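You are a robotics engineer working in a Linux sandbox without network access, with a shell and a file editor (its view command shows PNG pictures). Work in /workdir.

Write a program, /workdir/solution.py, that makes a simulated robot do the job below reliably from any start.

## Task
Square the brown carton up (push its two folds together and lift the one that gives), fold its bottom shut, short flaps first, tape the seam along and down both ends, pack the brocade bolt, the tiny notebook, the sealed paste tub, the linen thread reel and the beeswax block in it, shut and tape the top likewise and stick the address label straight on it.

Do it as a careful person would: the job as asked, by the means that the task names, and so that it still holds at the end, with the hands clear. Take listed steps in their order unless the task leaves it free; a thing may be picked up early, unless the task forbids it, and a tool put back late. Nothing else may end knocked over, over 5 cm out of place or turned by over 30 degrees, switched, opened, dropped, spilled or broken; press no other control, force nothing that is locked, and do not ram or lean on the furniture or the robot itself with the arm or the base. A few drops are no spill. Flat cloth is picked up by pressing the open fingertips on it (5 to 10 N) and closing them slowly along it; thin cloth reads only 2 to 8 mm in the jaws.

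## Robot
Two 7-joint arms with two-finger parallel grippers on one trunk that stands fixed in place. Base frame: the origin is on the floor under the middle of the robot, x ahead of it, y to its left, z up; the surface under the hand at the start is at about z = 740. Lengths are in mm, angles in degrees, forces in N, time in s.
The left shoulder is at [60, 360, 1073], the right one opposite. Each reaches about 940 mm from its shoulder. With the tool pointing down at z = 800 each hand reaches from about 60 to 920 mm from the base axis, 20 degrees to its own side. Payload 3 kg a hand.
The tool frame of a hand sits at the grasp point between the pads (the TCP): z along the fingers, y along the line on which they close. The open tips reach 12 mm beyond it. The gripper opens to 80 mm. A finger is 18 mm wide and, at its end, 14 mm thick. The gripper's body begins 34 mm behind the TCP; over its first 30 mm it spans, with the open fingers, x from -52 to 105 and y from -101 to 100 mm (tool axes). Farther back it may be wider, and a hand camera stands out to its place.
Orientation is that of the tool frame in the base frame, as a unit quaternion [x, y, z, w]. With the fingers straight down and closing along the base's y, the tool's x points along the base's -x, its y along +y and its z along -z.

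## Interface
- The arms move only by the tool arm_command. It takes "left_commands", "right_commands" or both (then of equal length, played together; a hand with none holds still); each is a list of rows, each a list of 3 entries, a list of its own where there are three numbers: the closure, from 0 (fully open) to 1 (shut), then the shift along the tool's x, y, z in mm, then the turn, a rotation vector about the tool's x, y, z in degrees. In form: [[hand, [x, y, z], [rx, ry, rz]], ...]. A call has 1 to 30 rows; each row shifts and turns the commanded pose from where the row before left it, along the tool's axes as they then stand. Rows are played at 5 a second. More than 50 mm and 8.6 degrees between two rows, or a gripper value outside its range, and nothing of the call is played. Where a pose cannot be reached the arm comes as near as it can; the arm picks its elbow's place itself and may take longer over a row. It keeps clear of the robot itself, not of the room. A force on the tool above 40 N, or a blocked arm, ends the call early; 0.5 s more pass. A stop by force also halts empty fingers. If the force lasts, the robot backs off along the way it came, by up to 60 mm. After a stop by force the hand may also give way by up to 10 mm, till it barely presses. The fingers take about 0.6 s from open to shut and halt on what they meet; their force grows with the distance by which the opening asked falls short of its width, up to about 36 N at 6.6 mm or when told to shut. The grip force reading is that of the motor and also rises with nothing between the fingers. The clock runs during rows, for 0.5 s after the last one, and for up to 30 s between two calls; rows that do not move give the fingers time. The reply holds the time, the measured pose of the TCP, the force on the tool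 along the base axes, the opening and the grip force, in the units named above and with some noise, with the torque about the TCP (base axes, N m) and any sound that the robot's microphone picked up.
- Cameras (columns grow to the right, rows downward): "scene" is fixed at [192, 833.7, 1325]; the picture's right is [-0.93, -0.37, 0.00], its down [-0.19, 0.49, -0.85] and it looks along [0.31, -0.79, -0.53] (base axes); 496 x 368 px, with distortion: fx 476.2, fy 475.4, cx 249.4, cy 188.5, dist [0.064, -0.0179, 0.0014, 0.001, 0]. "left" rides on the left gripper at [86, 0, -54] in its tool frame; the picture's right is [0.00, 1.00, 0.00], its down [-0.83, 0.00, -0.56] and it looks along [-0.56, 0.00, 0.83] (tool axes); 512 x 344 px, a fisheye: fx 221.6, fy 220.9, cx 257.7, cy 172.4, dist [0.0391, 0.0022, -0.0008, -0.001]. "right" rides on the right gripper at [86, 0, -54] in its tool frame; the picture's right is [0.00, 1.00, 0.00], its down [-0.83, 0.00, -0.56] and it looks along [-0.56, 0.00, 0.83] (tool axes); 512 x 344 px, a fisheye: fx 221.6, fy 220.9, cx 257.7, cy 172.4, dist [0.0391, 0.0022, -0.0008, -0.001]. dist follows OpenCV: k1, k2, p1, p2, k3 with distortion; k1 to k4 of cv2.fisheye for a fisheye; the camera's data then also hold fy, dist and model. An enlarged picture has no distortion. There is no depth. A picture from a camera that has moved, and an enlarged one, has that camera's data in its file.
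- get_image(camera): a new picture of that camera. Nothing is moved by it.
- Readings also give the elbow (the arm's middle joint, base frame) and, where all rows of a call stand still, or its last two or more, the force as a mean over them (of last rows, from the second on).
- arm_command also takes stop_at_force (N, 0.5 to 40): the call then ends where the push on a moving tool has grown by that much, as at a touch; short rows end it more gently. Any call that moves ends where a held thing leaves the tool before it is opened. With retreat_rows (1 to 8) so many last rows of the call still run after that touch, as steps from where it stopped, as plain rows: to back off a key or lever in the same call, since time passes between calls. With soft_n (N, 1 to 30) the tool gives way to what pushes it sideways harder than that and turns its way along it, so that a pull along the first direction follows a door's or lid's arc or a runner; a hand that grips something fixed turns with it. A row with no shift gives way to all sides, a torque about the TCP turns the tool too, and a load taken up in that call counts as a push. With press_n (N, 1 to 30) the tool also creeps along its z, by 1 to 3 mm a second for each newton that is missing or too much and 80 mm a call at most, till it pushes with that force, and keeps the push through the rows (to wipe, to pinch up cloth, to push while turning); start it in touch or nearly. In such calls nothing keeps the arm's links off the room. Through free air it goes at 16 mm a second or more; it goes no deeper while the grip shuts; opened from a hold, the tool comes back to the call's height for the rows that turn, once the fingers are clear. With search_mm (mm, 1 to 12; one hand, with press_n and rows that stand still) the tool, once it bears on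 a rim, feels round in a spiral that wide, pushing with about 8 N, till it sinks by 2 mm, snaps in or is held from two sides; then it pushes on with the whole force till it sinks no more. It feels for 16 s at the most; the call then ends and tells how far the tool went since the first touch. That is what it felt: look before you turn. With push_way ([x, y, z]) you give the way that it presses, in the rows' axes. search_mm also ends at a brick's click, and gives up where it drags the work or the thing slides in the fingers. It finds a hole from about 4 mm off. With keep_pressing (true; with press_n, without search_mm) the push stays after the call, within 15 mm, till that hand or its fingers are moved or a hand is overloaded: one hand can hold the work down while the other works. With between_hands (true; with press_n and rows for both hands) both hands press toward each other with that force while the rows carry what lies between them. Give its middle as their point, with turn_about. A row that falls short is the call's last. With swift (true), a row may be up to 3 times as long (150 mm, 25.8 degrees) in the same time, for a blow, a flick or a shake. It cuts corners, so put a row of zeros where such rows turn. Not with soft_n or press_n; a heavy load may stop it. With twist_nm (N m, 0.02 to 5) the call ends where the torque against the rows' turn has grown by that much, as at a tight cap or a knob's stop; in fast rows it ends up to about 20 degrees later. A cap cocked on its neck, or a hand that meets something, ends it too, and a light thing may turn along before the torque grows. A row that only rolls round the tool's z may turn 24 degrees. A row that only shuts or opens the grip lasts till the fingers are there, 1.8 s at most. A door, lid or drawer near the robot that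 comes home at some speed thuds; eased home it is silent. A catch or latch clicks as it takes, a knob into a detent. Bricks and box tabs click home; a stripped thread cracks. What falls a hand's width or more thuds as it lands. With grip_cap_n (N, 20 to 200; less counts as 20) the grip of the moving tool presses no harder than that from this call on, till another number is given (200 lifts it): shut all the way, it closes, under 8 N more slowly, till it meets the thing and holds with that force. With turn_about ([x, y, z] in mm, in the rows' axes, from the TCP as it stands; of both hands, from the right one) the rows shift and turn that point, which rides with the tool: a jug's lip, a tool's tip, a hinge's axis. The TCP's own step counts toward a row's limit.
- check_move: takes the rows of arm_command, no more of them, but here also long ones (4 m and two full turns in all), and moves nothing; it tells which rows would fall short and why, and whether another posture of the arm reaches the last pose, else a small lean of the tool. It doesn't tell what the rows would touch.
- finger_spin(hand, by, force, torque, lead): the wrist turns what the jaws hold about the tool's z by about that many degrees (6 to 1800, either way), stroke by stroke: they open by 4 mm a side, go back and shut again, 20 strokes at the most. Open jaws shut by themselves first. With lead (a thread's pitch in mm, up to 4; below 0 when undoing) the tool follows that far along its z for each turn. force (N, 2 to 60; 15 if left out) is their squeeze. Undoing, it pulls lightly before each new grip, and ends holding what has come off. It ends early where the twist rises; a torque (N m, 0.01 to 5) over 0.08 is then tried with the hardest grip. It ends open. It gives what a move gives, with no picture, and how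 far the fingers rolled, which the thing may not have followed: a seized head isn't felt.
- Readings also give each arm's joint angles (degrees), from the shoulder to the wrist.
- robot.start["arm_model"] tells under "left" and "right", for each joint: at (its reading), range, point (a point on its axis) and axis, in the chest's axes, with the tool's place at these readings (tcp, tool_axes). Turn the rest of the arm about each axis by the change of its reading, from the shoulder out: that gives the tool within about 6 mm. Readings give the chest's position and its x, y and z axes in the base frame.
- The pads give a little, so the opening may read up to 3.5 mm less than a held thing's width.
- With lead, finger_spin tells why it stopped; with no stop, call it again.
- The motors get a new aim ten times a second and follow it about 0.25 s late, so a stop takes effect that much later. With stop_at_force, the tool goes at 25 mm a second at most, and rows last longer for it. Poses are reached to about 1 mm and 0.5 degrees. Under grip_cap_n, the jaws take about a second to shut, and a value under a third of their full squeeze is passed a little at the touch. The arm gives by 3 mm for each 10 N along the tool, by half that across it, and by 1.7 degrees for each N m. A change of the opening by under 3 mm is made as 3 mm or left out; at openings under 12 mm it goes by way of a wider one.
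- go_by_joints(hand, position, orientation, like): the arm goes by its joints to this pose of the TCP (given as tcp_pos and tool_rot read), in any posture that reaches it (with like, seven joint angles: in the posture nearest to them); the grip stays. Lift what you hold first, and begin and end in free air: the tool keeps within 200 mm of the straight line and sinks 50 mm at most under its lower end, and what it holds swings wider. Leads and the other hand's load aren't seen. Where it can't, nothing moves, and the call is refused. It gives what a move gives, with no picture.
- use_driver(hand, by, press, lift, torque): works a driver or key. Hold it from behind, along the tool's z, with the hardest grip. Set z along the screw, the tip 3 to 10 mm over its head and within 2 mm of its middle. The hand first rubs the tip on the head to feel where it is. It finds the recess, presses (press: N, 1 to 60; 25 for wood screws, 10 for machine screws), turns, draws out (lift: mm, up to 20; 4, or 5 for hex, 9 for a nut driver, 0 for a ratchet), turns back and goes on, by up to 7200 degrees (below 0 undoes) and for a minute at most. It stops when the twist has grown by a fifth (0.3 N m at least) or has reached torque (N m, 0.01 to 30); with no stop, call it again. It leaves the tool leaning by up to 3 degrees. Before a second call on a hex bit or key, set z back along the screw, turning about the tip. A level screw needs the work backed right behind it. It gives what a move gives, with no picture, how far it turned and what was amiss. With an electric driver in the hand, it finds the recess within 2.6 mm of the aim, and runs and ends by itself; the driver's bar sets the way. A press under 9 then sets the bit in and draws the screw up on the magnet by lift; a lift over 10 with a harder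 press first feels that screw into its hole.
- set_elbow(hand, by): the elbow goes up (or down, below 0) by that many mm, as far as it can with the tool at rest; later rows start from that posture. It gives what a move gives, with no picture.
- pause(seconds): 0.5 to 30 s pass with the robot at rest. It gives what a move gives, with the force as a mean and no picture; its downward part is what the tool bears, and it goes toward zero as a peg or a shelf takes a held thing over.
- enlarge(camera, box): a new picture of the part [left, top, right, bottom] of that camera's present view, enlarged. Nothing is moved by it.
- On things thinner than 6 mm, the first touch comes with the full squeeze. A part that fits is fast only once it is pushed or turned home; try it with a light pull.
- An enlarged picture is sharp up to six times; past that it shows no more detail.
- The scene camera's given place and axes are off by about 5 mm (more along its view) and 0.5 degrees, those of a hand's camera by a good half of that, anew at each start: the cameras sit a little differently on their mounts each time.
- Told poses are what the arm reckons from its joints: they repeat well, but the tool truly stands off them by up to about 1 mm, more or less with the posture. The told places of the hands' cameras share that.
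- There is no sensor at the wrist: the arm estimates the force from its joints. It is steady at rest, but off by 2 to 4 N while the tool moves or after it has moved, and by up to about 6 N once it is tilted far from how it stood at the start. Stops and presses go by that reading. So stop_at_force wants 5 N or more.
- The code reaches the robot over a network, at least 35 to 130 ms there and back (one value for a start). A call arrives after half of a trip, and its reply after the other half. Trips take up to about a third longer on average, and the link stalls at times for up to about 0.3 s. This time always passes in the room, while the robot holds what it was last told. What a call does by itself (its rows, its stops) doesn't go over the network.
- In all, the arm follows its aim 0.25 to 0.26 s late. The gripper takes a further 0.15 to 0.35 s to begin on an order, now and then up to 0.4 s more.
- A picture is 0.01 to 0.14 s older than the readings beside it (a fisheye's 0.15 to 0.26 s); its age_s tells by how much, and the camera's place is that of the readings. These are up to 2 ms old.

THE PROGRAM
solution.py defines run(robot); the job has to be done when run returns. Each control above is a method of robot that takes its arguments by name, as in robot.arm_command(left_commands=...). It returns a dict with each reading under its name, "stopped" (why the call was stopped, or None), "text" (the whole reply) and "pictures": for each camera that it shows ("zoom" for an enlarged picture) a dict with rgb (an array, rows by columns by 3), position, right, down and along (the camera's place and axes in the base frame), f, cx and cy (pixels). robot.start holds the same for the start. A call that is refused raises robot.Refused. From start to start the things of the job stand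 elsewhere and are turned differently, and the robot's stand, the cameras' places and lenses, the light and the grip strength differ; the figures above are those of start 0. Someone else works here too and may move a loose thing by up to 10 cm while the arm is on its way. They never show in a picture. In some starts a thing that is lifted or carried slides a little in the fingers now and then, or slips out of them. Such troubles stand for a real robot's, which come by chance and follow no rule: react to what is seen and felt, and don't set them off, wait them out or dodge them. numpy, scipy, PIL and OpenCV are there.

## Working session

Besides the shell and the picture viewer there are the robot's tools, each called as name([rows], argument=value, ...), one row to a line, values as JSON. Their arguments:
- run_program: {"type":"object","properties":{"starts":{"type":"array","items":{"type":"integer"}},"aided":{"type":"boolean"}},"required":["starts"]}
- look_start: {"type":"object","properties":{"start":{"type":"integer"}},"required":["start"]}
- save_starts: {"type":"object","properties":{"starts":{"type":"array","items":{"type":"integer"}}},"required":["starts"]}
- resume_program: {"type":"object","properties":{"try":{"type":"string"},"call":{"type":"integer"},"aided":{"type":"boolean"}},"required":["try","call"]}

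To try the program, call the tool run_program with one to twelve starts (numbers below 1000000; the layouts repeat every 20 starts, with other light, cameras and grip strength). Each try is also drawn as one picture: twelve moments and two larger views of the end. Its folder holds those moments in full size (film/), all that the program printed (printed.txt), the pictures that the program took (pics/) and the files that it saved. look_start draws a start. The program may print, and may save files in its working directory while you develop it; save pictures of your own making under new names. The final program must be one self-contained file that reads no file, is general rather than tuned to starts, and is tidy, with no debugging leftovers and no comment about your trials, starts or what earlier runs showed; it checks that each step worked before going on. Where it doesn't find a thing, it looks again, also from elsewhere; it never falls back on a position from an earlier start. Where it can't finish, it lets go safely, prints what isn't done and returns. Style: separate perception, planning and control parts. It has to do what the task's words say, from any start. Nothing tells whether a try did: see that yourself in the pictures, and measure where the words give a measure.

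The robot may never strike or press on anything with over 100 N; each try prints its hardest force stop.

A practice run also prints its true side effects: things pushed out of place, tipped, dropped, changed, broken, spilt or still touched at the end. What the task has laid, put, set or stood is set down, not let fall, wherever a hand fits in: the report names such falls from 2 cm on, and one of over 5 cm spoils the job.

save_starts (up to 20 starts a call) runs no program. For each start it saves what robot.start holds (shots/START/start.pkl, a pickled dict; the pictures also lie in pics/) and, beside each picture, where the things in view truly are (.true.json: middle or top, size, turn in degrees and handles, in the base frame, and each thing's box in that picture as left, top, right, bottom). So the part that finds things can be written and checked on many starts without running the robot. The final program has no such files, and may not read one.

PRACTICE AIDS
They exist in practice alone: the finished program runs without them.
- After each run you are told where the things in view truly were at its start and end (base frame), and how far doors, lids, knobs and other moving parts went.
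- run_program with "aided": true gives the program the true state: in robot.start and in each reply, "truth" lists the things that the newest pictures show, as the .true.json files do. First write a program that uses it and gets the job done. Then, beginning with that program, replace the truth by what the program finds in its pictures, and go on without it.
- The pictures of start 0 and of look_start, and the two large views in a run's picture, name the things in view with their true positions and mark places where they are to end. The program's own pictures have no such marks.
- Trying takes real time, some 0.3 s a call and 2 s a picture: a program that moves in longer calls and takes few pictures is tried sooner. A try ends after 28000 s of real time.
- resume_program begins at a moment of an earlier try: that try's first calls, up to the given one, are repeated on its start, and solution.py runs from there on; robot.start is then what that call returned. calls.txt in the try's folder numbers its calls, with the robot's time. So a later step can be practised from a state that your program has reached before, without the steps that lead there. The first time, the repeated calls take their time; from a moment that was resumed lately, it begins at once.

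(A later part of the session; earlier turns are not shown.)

View /tmp/m.png

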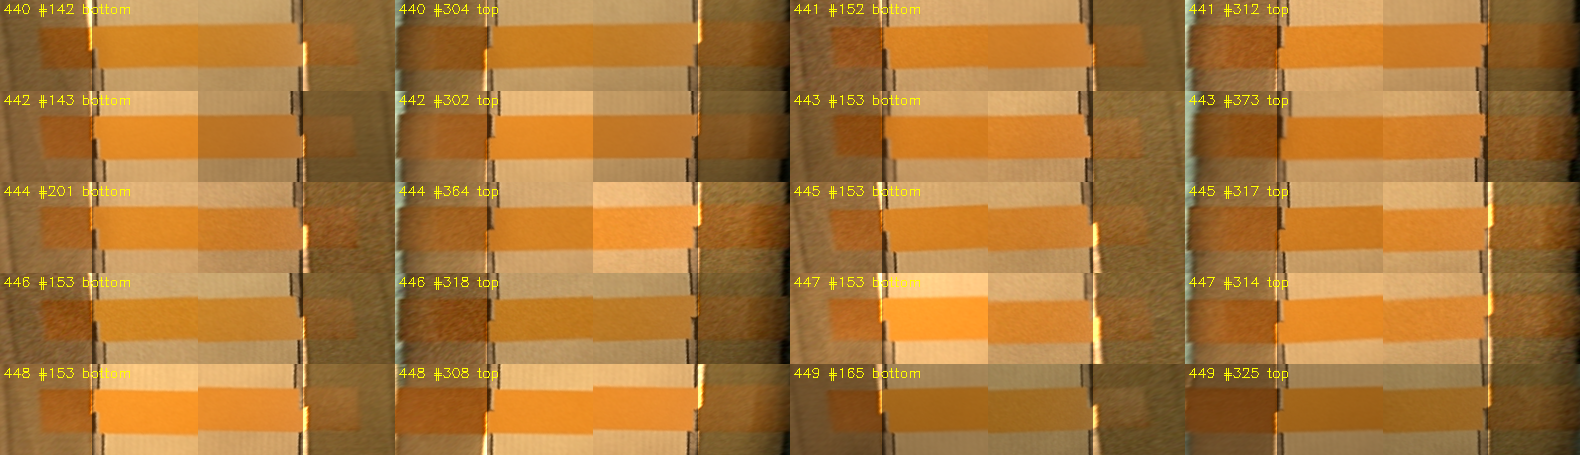

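View /tmp/m2.png

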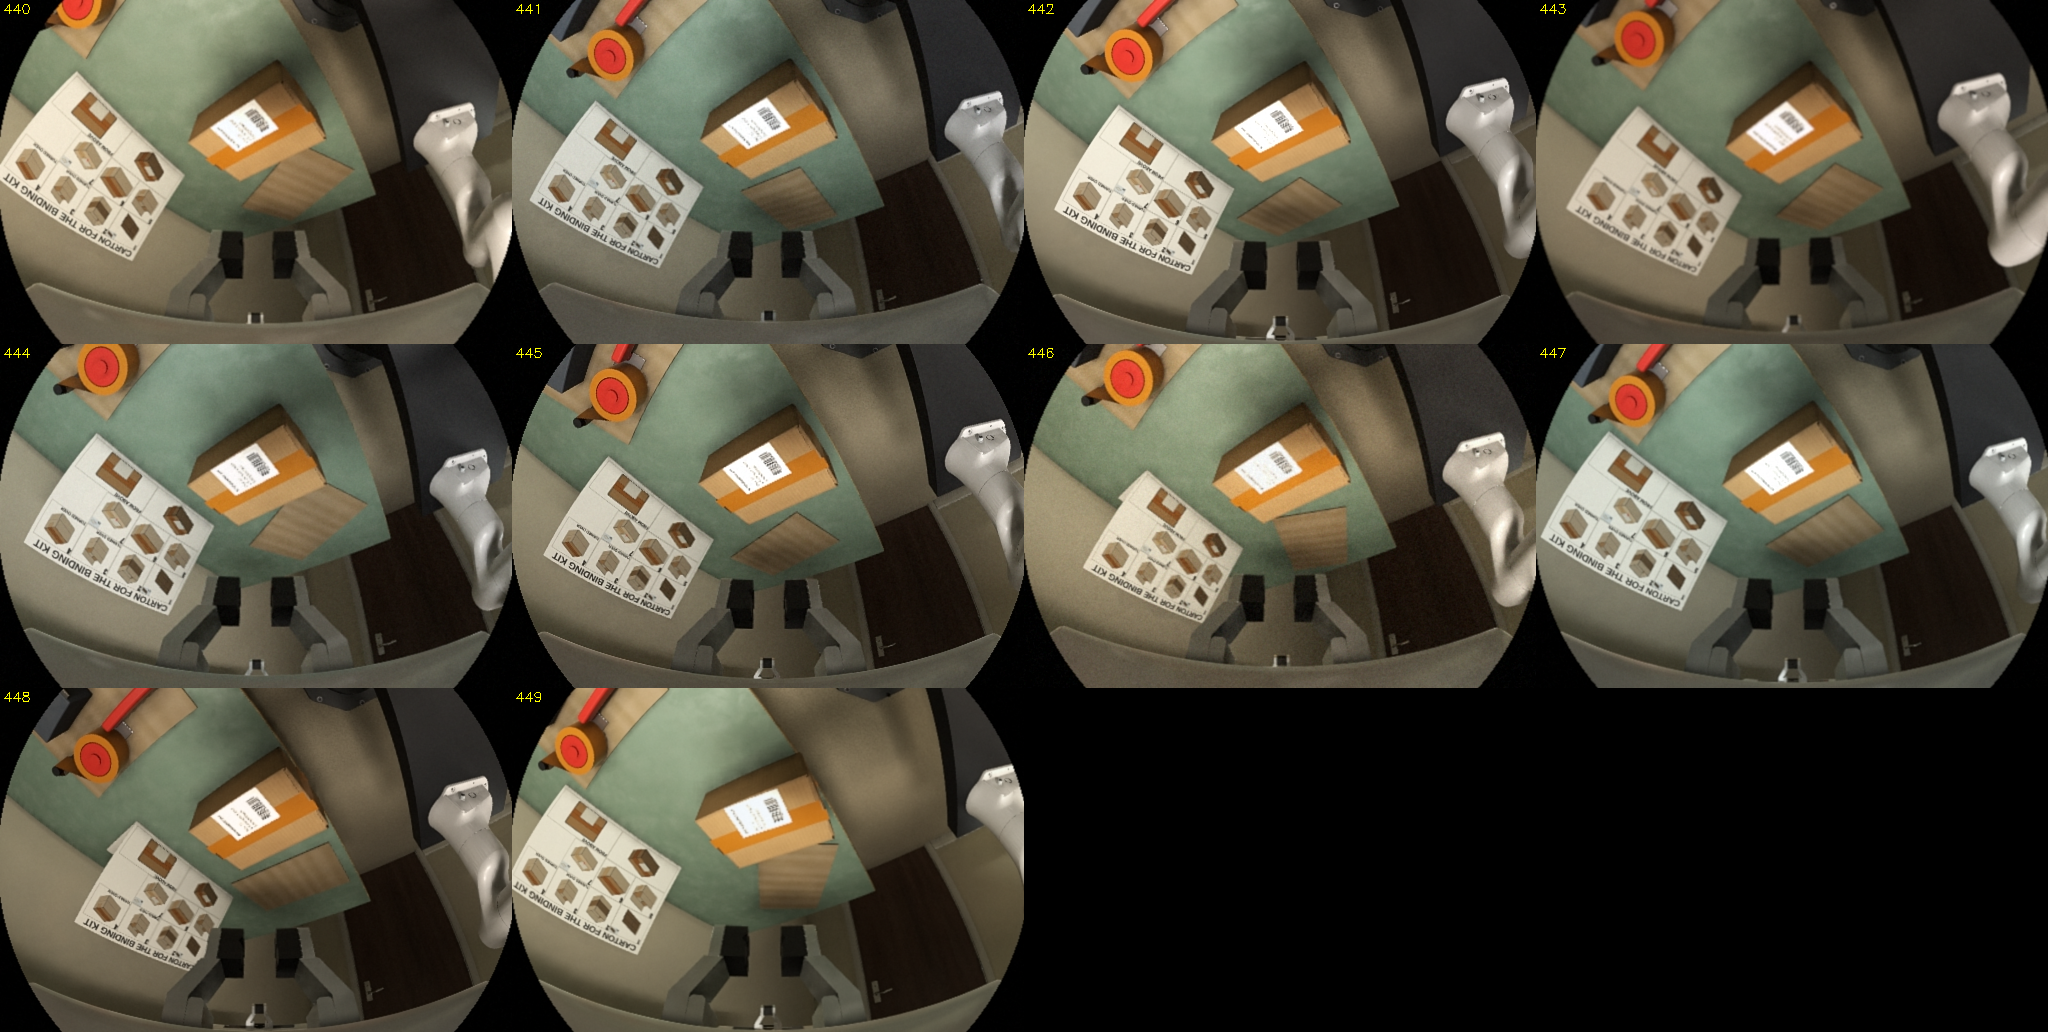

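```bash
cd /workdir && cat tools/final.py; for d in runs/089_*; do echo "== $d"; tail -n 12 $d/printed.txt; done
```

```text
"""python3 tools/final.py 'RUNPAT' : strips -> /tmp/m.png ; packing / label views -> /tmp/m2.png (final runs, from pics/)"""
exec(open('/workdir/tools/lg.py').read())
import json,os,shutil
from PIL import Image
from multiprocessing import Pool
def shot(f):
    p=json.load(open(f[:-4]+'.json')); p['rgb']=np.asarray(Image.open(f).convert('RGB')); return p
def shots(r):
    return sorted((int(os.path.basename(f).split('_')[0]),os.path.basename(f).split('_')[1][:-4],f) for f in glob.glob('/workdir/runs/%s/pics/*.png'%r) if 'scene' not in f)
def face(v,site,stance):
    s,y=np.meshgrid(np.arange(-217,217,1.1),np.arange(-50,50,1.1),indexing='xy')
    top=stance+LID; x=np.clip(s,-113,113); z=top-(np.abs(s)-np.abs(x))
    return cv2.remap(v.rgb,np.float32(v.project(apply(site,np.stack([x,y,z],-1)))),None,cv2.INTER_CUBIC),s
def one(r):
    S=shots(r); pos={n:np.array(json.load(open(f[:-4]+'.json'))['position']) for n,h,f in S}
    g={h:colour_gains(View(shot(f))) for n,h,f in S if n in(2,3)}
    out=[]
    for (n,h,f),(m,k,e) in zip(S,S[1:]):
        if m==n+1 and h=='left' and k=='right' and 480<norm(pos[n]-pos[m])<580:
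            for stance in (BOTTOM_UP,UPRIGHT):
                if abs(pos[m][2]-(TABLE_Z+stance+LID+190))<8:
                    vs=[View(shot(f),None,g['left']),View(shot(e),None,g['right'])]
                    d=unit(np.array(shot(e)['along'])[:2]); mid=pos[m][:2]+275*d; yaw=math.degrees(math.atan2(d[1],d[0]))-25
                    c,found=follow_carton(vs,[Carton(stance,vec(*mid,yaw,90,90,90,90,90)).bent(LONG_FLAPS,SHUT)],(),0.4)
                    a,s=face(vs[0],c.site,stance); b,_=face(vs[1],c.site,stance)
                    im=np.where((s>0)[...,None],a,b)*np.where(abs(s)>116,2.4,1.1)[...,None]
                    out.append((np.clip(im,0,255).astype(np.uint8),r[9:]+' #%d %s'%(n,'bottom' if stance==BOTTOM_UP else 'top')))
    end=sorted(glob.glob('/workdir/runs/%s/film/*'%r))
    return out,[shot(S[-1][2])['rgb']]
if __name__=='__main__':
    R=[f.split('/')[-1] for f in sorted(glob.glob('/workdir/runs/'+sys.argv[1]))]
    res=Pool(4).map(one,R)
    sheet([im for _,e in res for im in e],4,tags=[r[9:] for r in R]); shutil.copy('/tmp/m.png','/tmp/m2.png')
    sheet([im for o,_ in res for im,_ in o],4,tags=[t for o,_ in res for _,t in o])
== runs/089_start440
The carton is packed, taped and labelled.
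== runs/089_start441
The carton is packed, taped and labelled.
== runs/089_start442
The carton is packed, taped and labelled.
== runs/089_start443
Trouble while trying to pack the beeswax block: stopped in row 5 (left hand): the held thing left the tool; the commanded pose is now the measured one
Trouble while trying to tape its top: stopped in row 8 (left hand): the force on the tool passed its limit at 43 N (the readings are from after the stop); the commanded pose is now the measured one
The carton is packed, taped and labelled.
== runs/089_start444
Trouble while trying to tape its bottom: stopped in row 9 (right hand): the held thing left the tool; the commanded pose is now the measured one
The carton is packed, taped and labelled.
== runs/089_start445
The carton is packed, taped and labelled.
== runs/089_start446
The carton is packed, taped and labelled.
== runs/089_start447
The carton is packed, taped and labelled.
== runs/089_start448
The carton is packed, taped and labelled.
== runs/089_start449
The carton is packed, taped and labelled.
```

View /workdir/runs/089_start443/film.png

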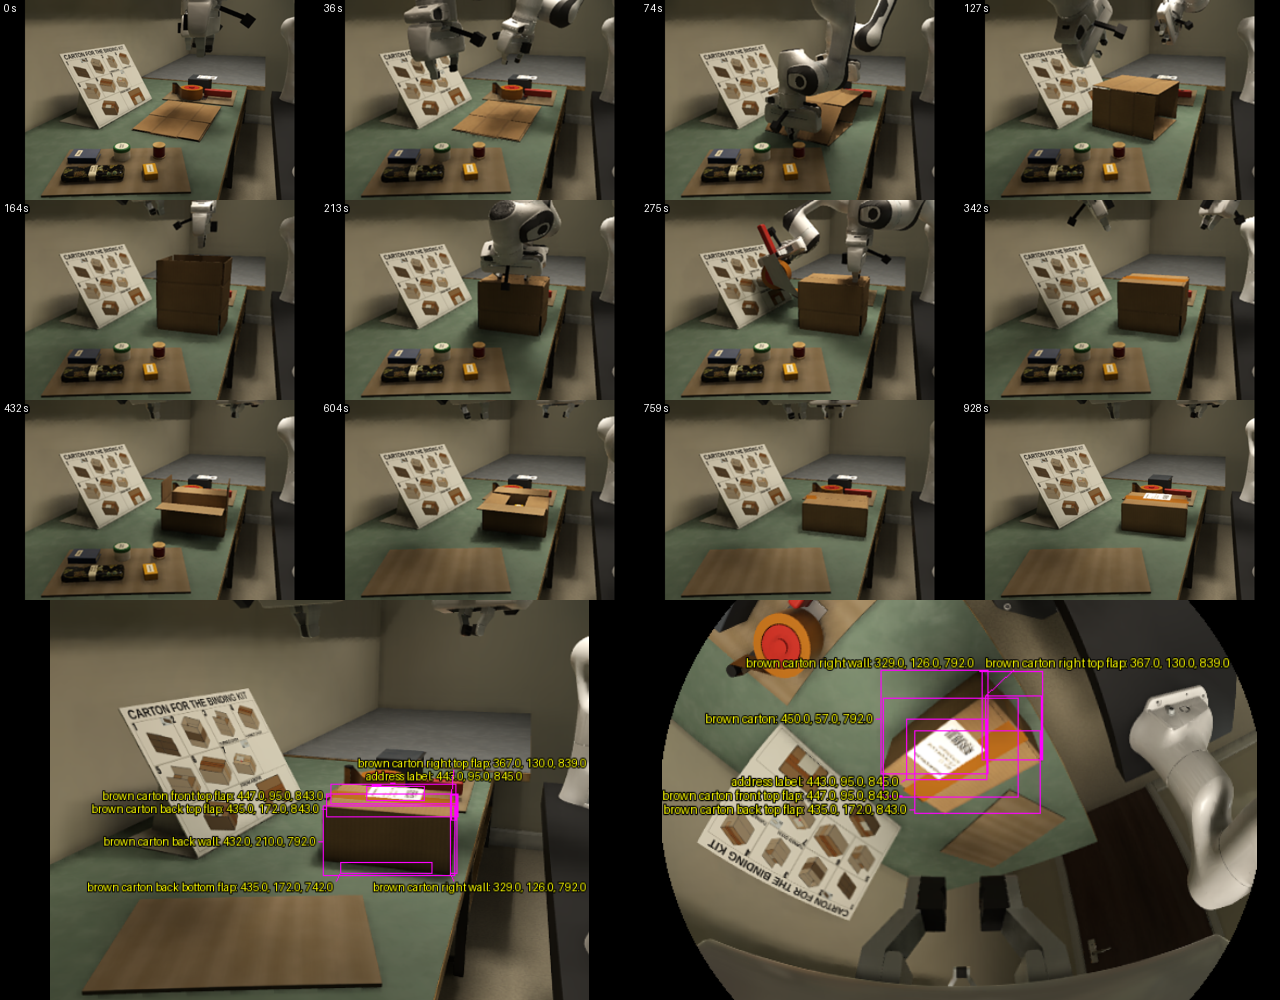

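View /workdir/runs/089_start449/film.png

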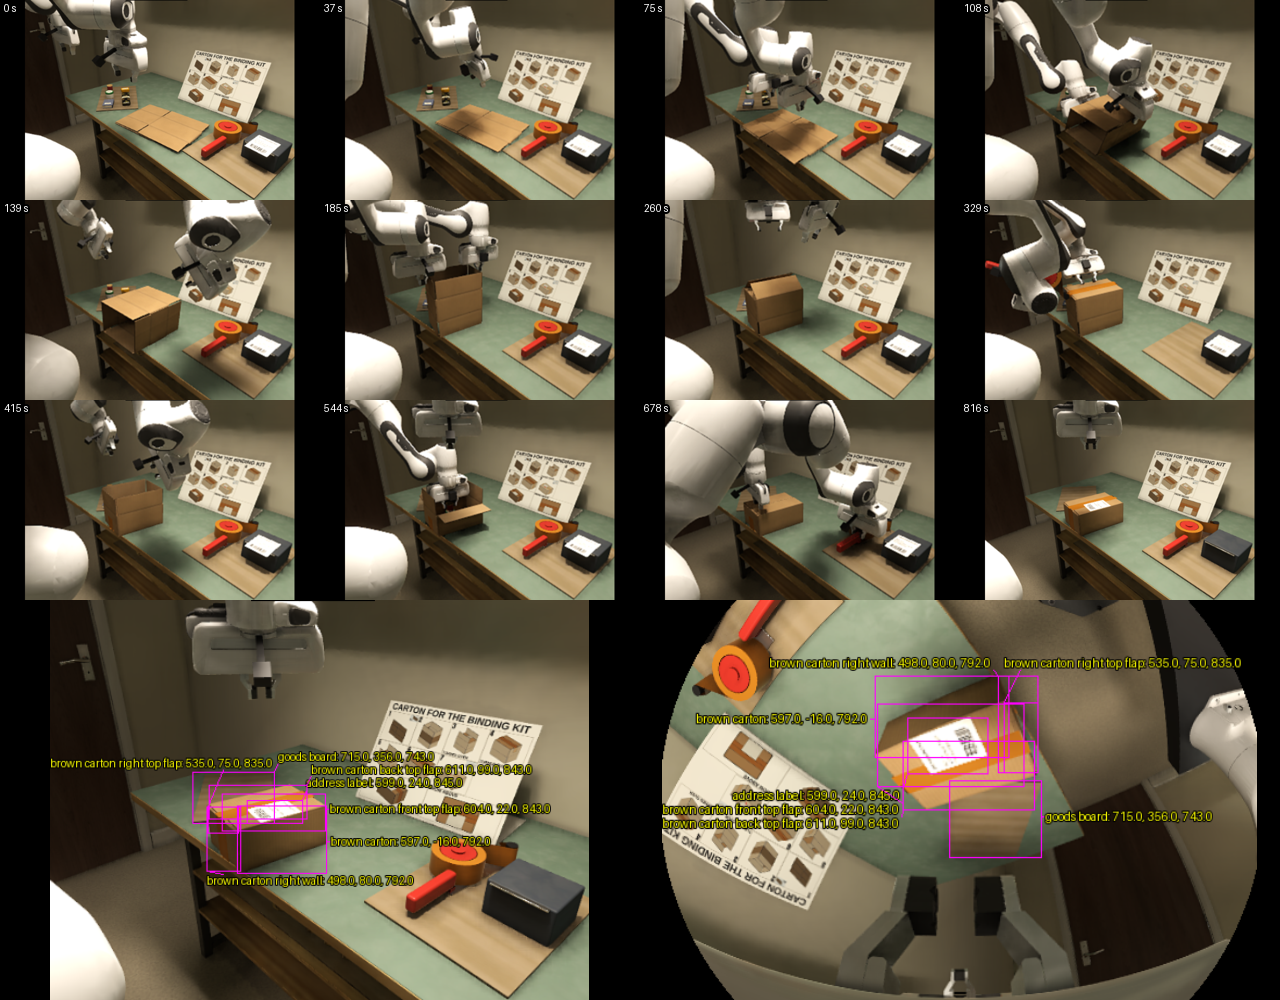

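```bash
cd /workdir && python3 -c "import ast;ast.parse(open('solution.py').read());print('parses')" && grep -nE "open\(|imread|imwrite|np\.load|pickle|truth|\.save\(|os\.|TODO|debug" solution.py | head; grep -nE "^(import|from) " solution.py; ls runs/089_start449
```

```text
parses
9:import copy
10:import math
11:from contextlib import suppress
12:from dataclasses import dataclass, field, replace
13:from functools import lru_cache, partial
14:from itertools import product
16:import cv2
17:import numpy as np
18:from scipy.ndimage import median_filter, minimum_filter1d
19:from scipy.spatial.transform import Rotation
calls.txt
film
film.png
pics
printed.txt
solution.py
```

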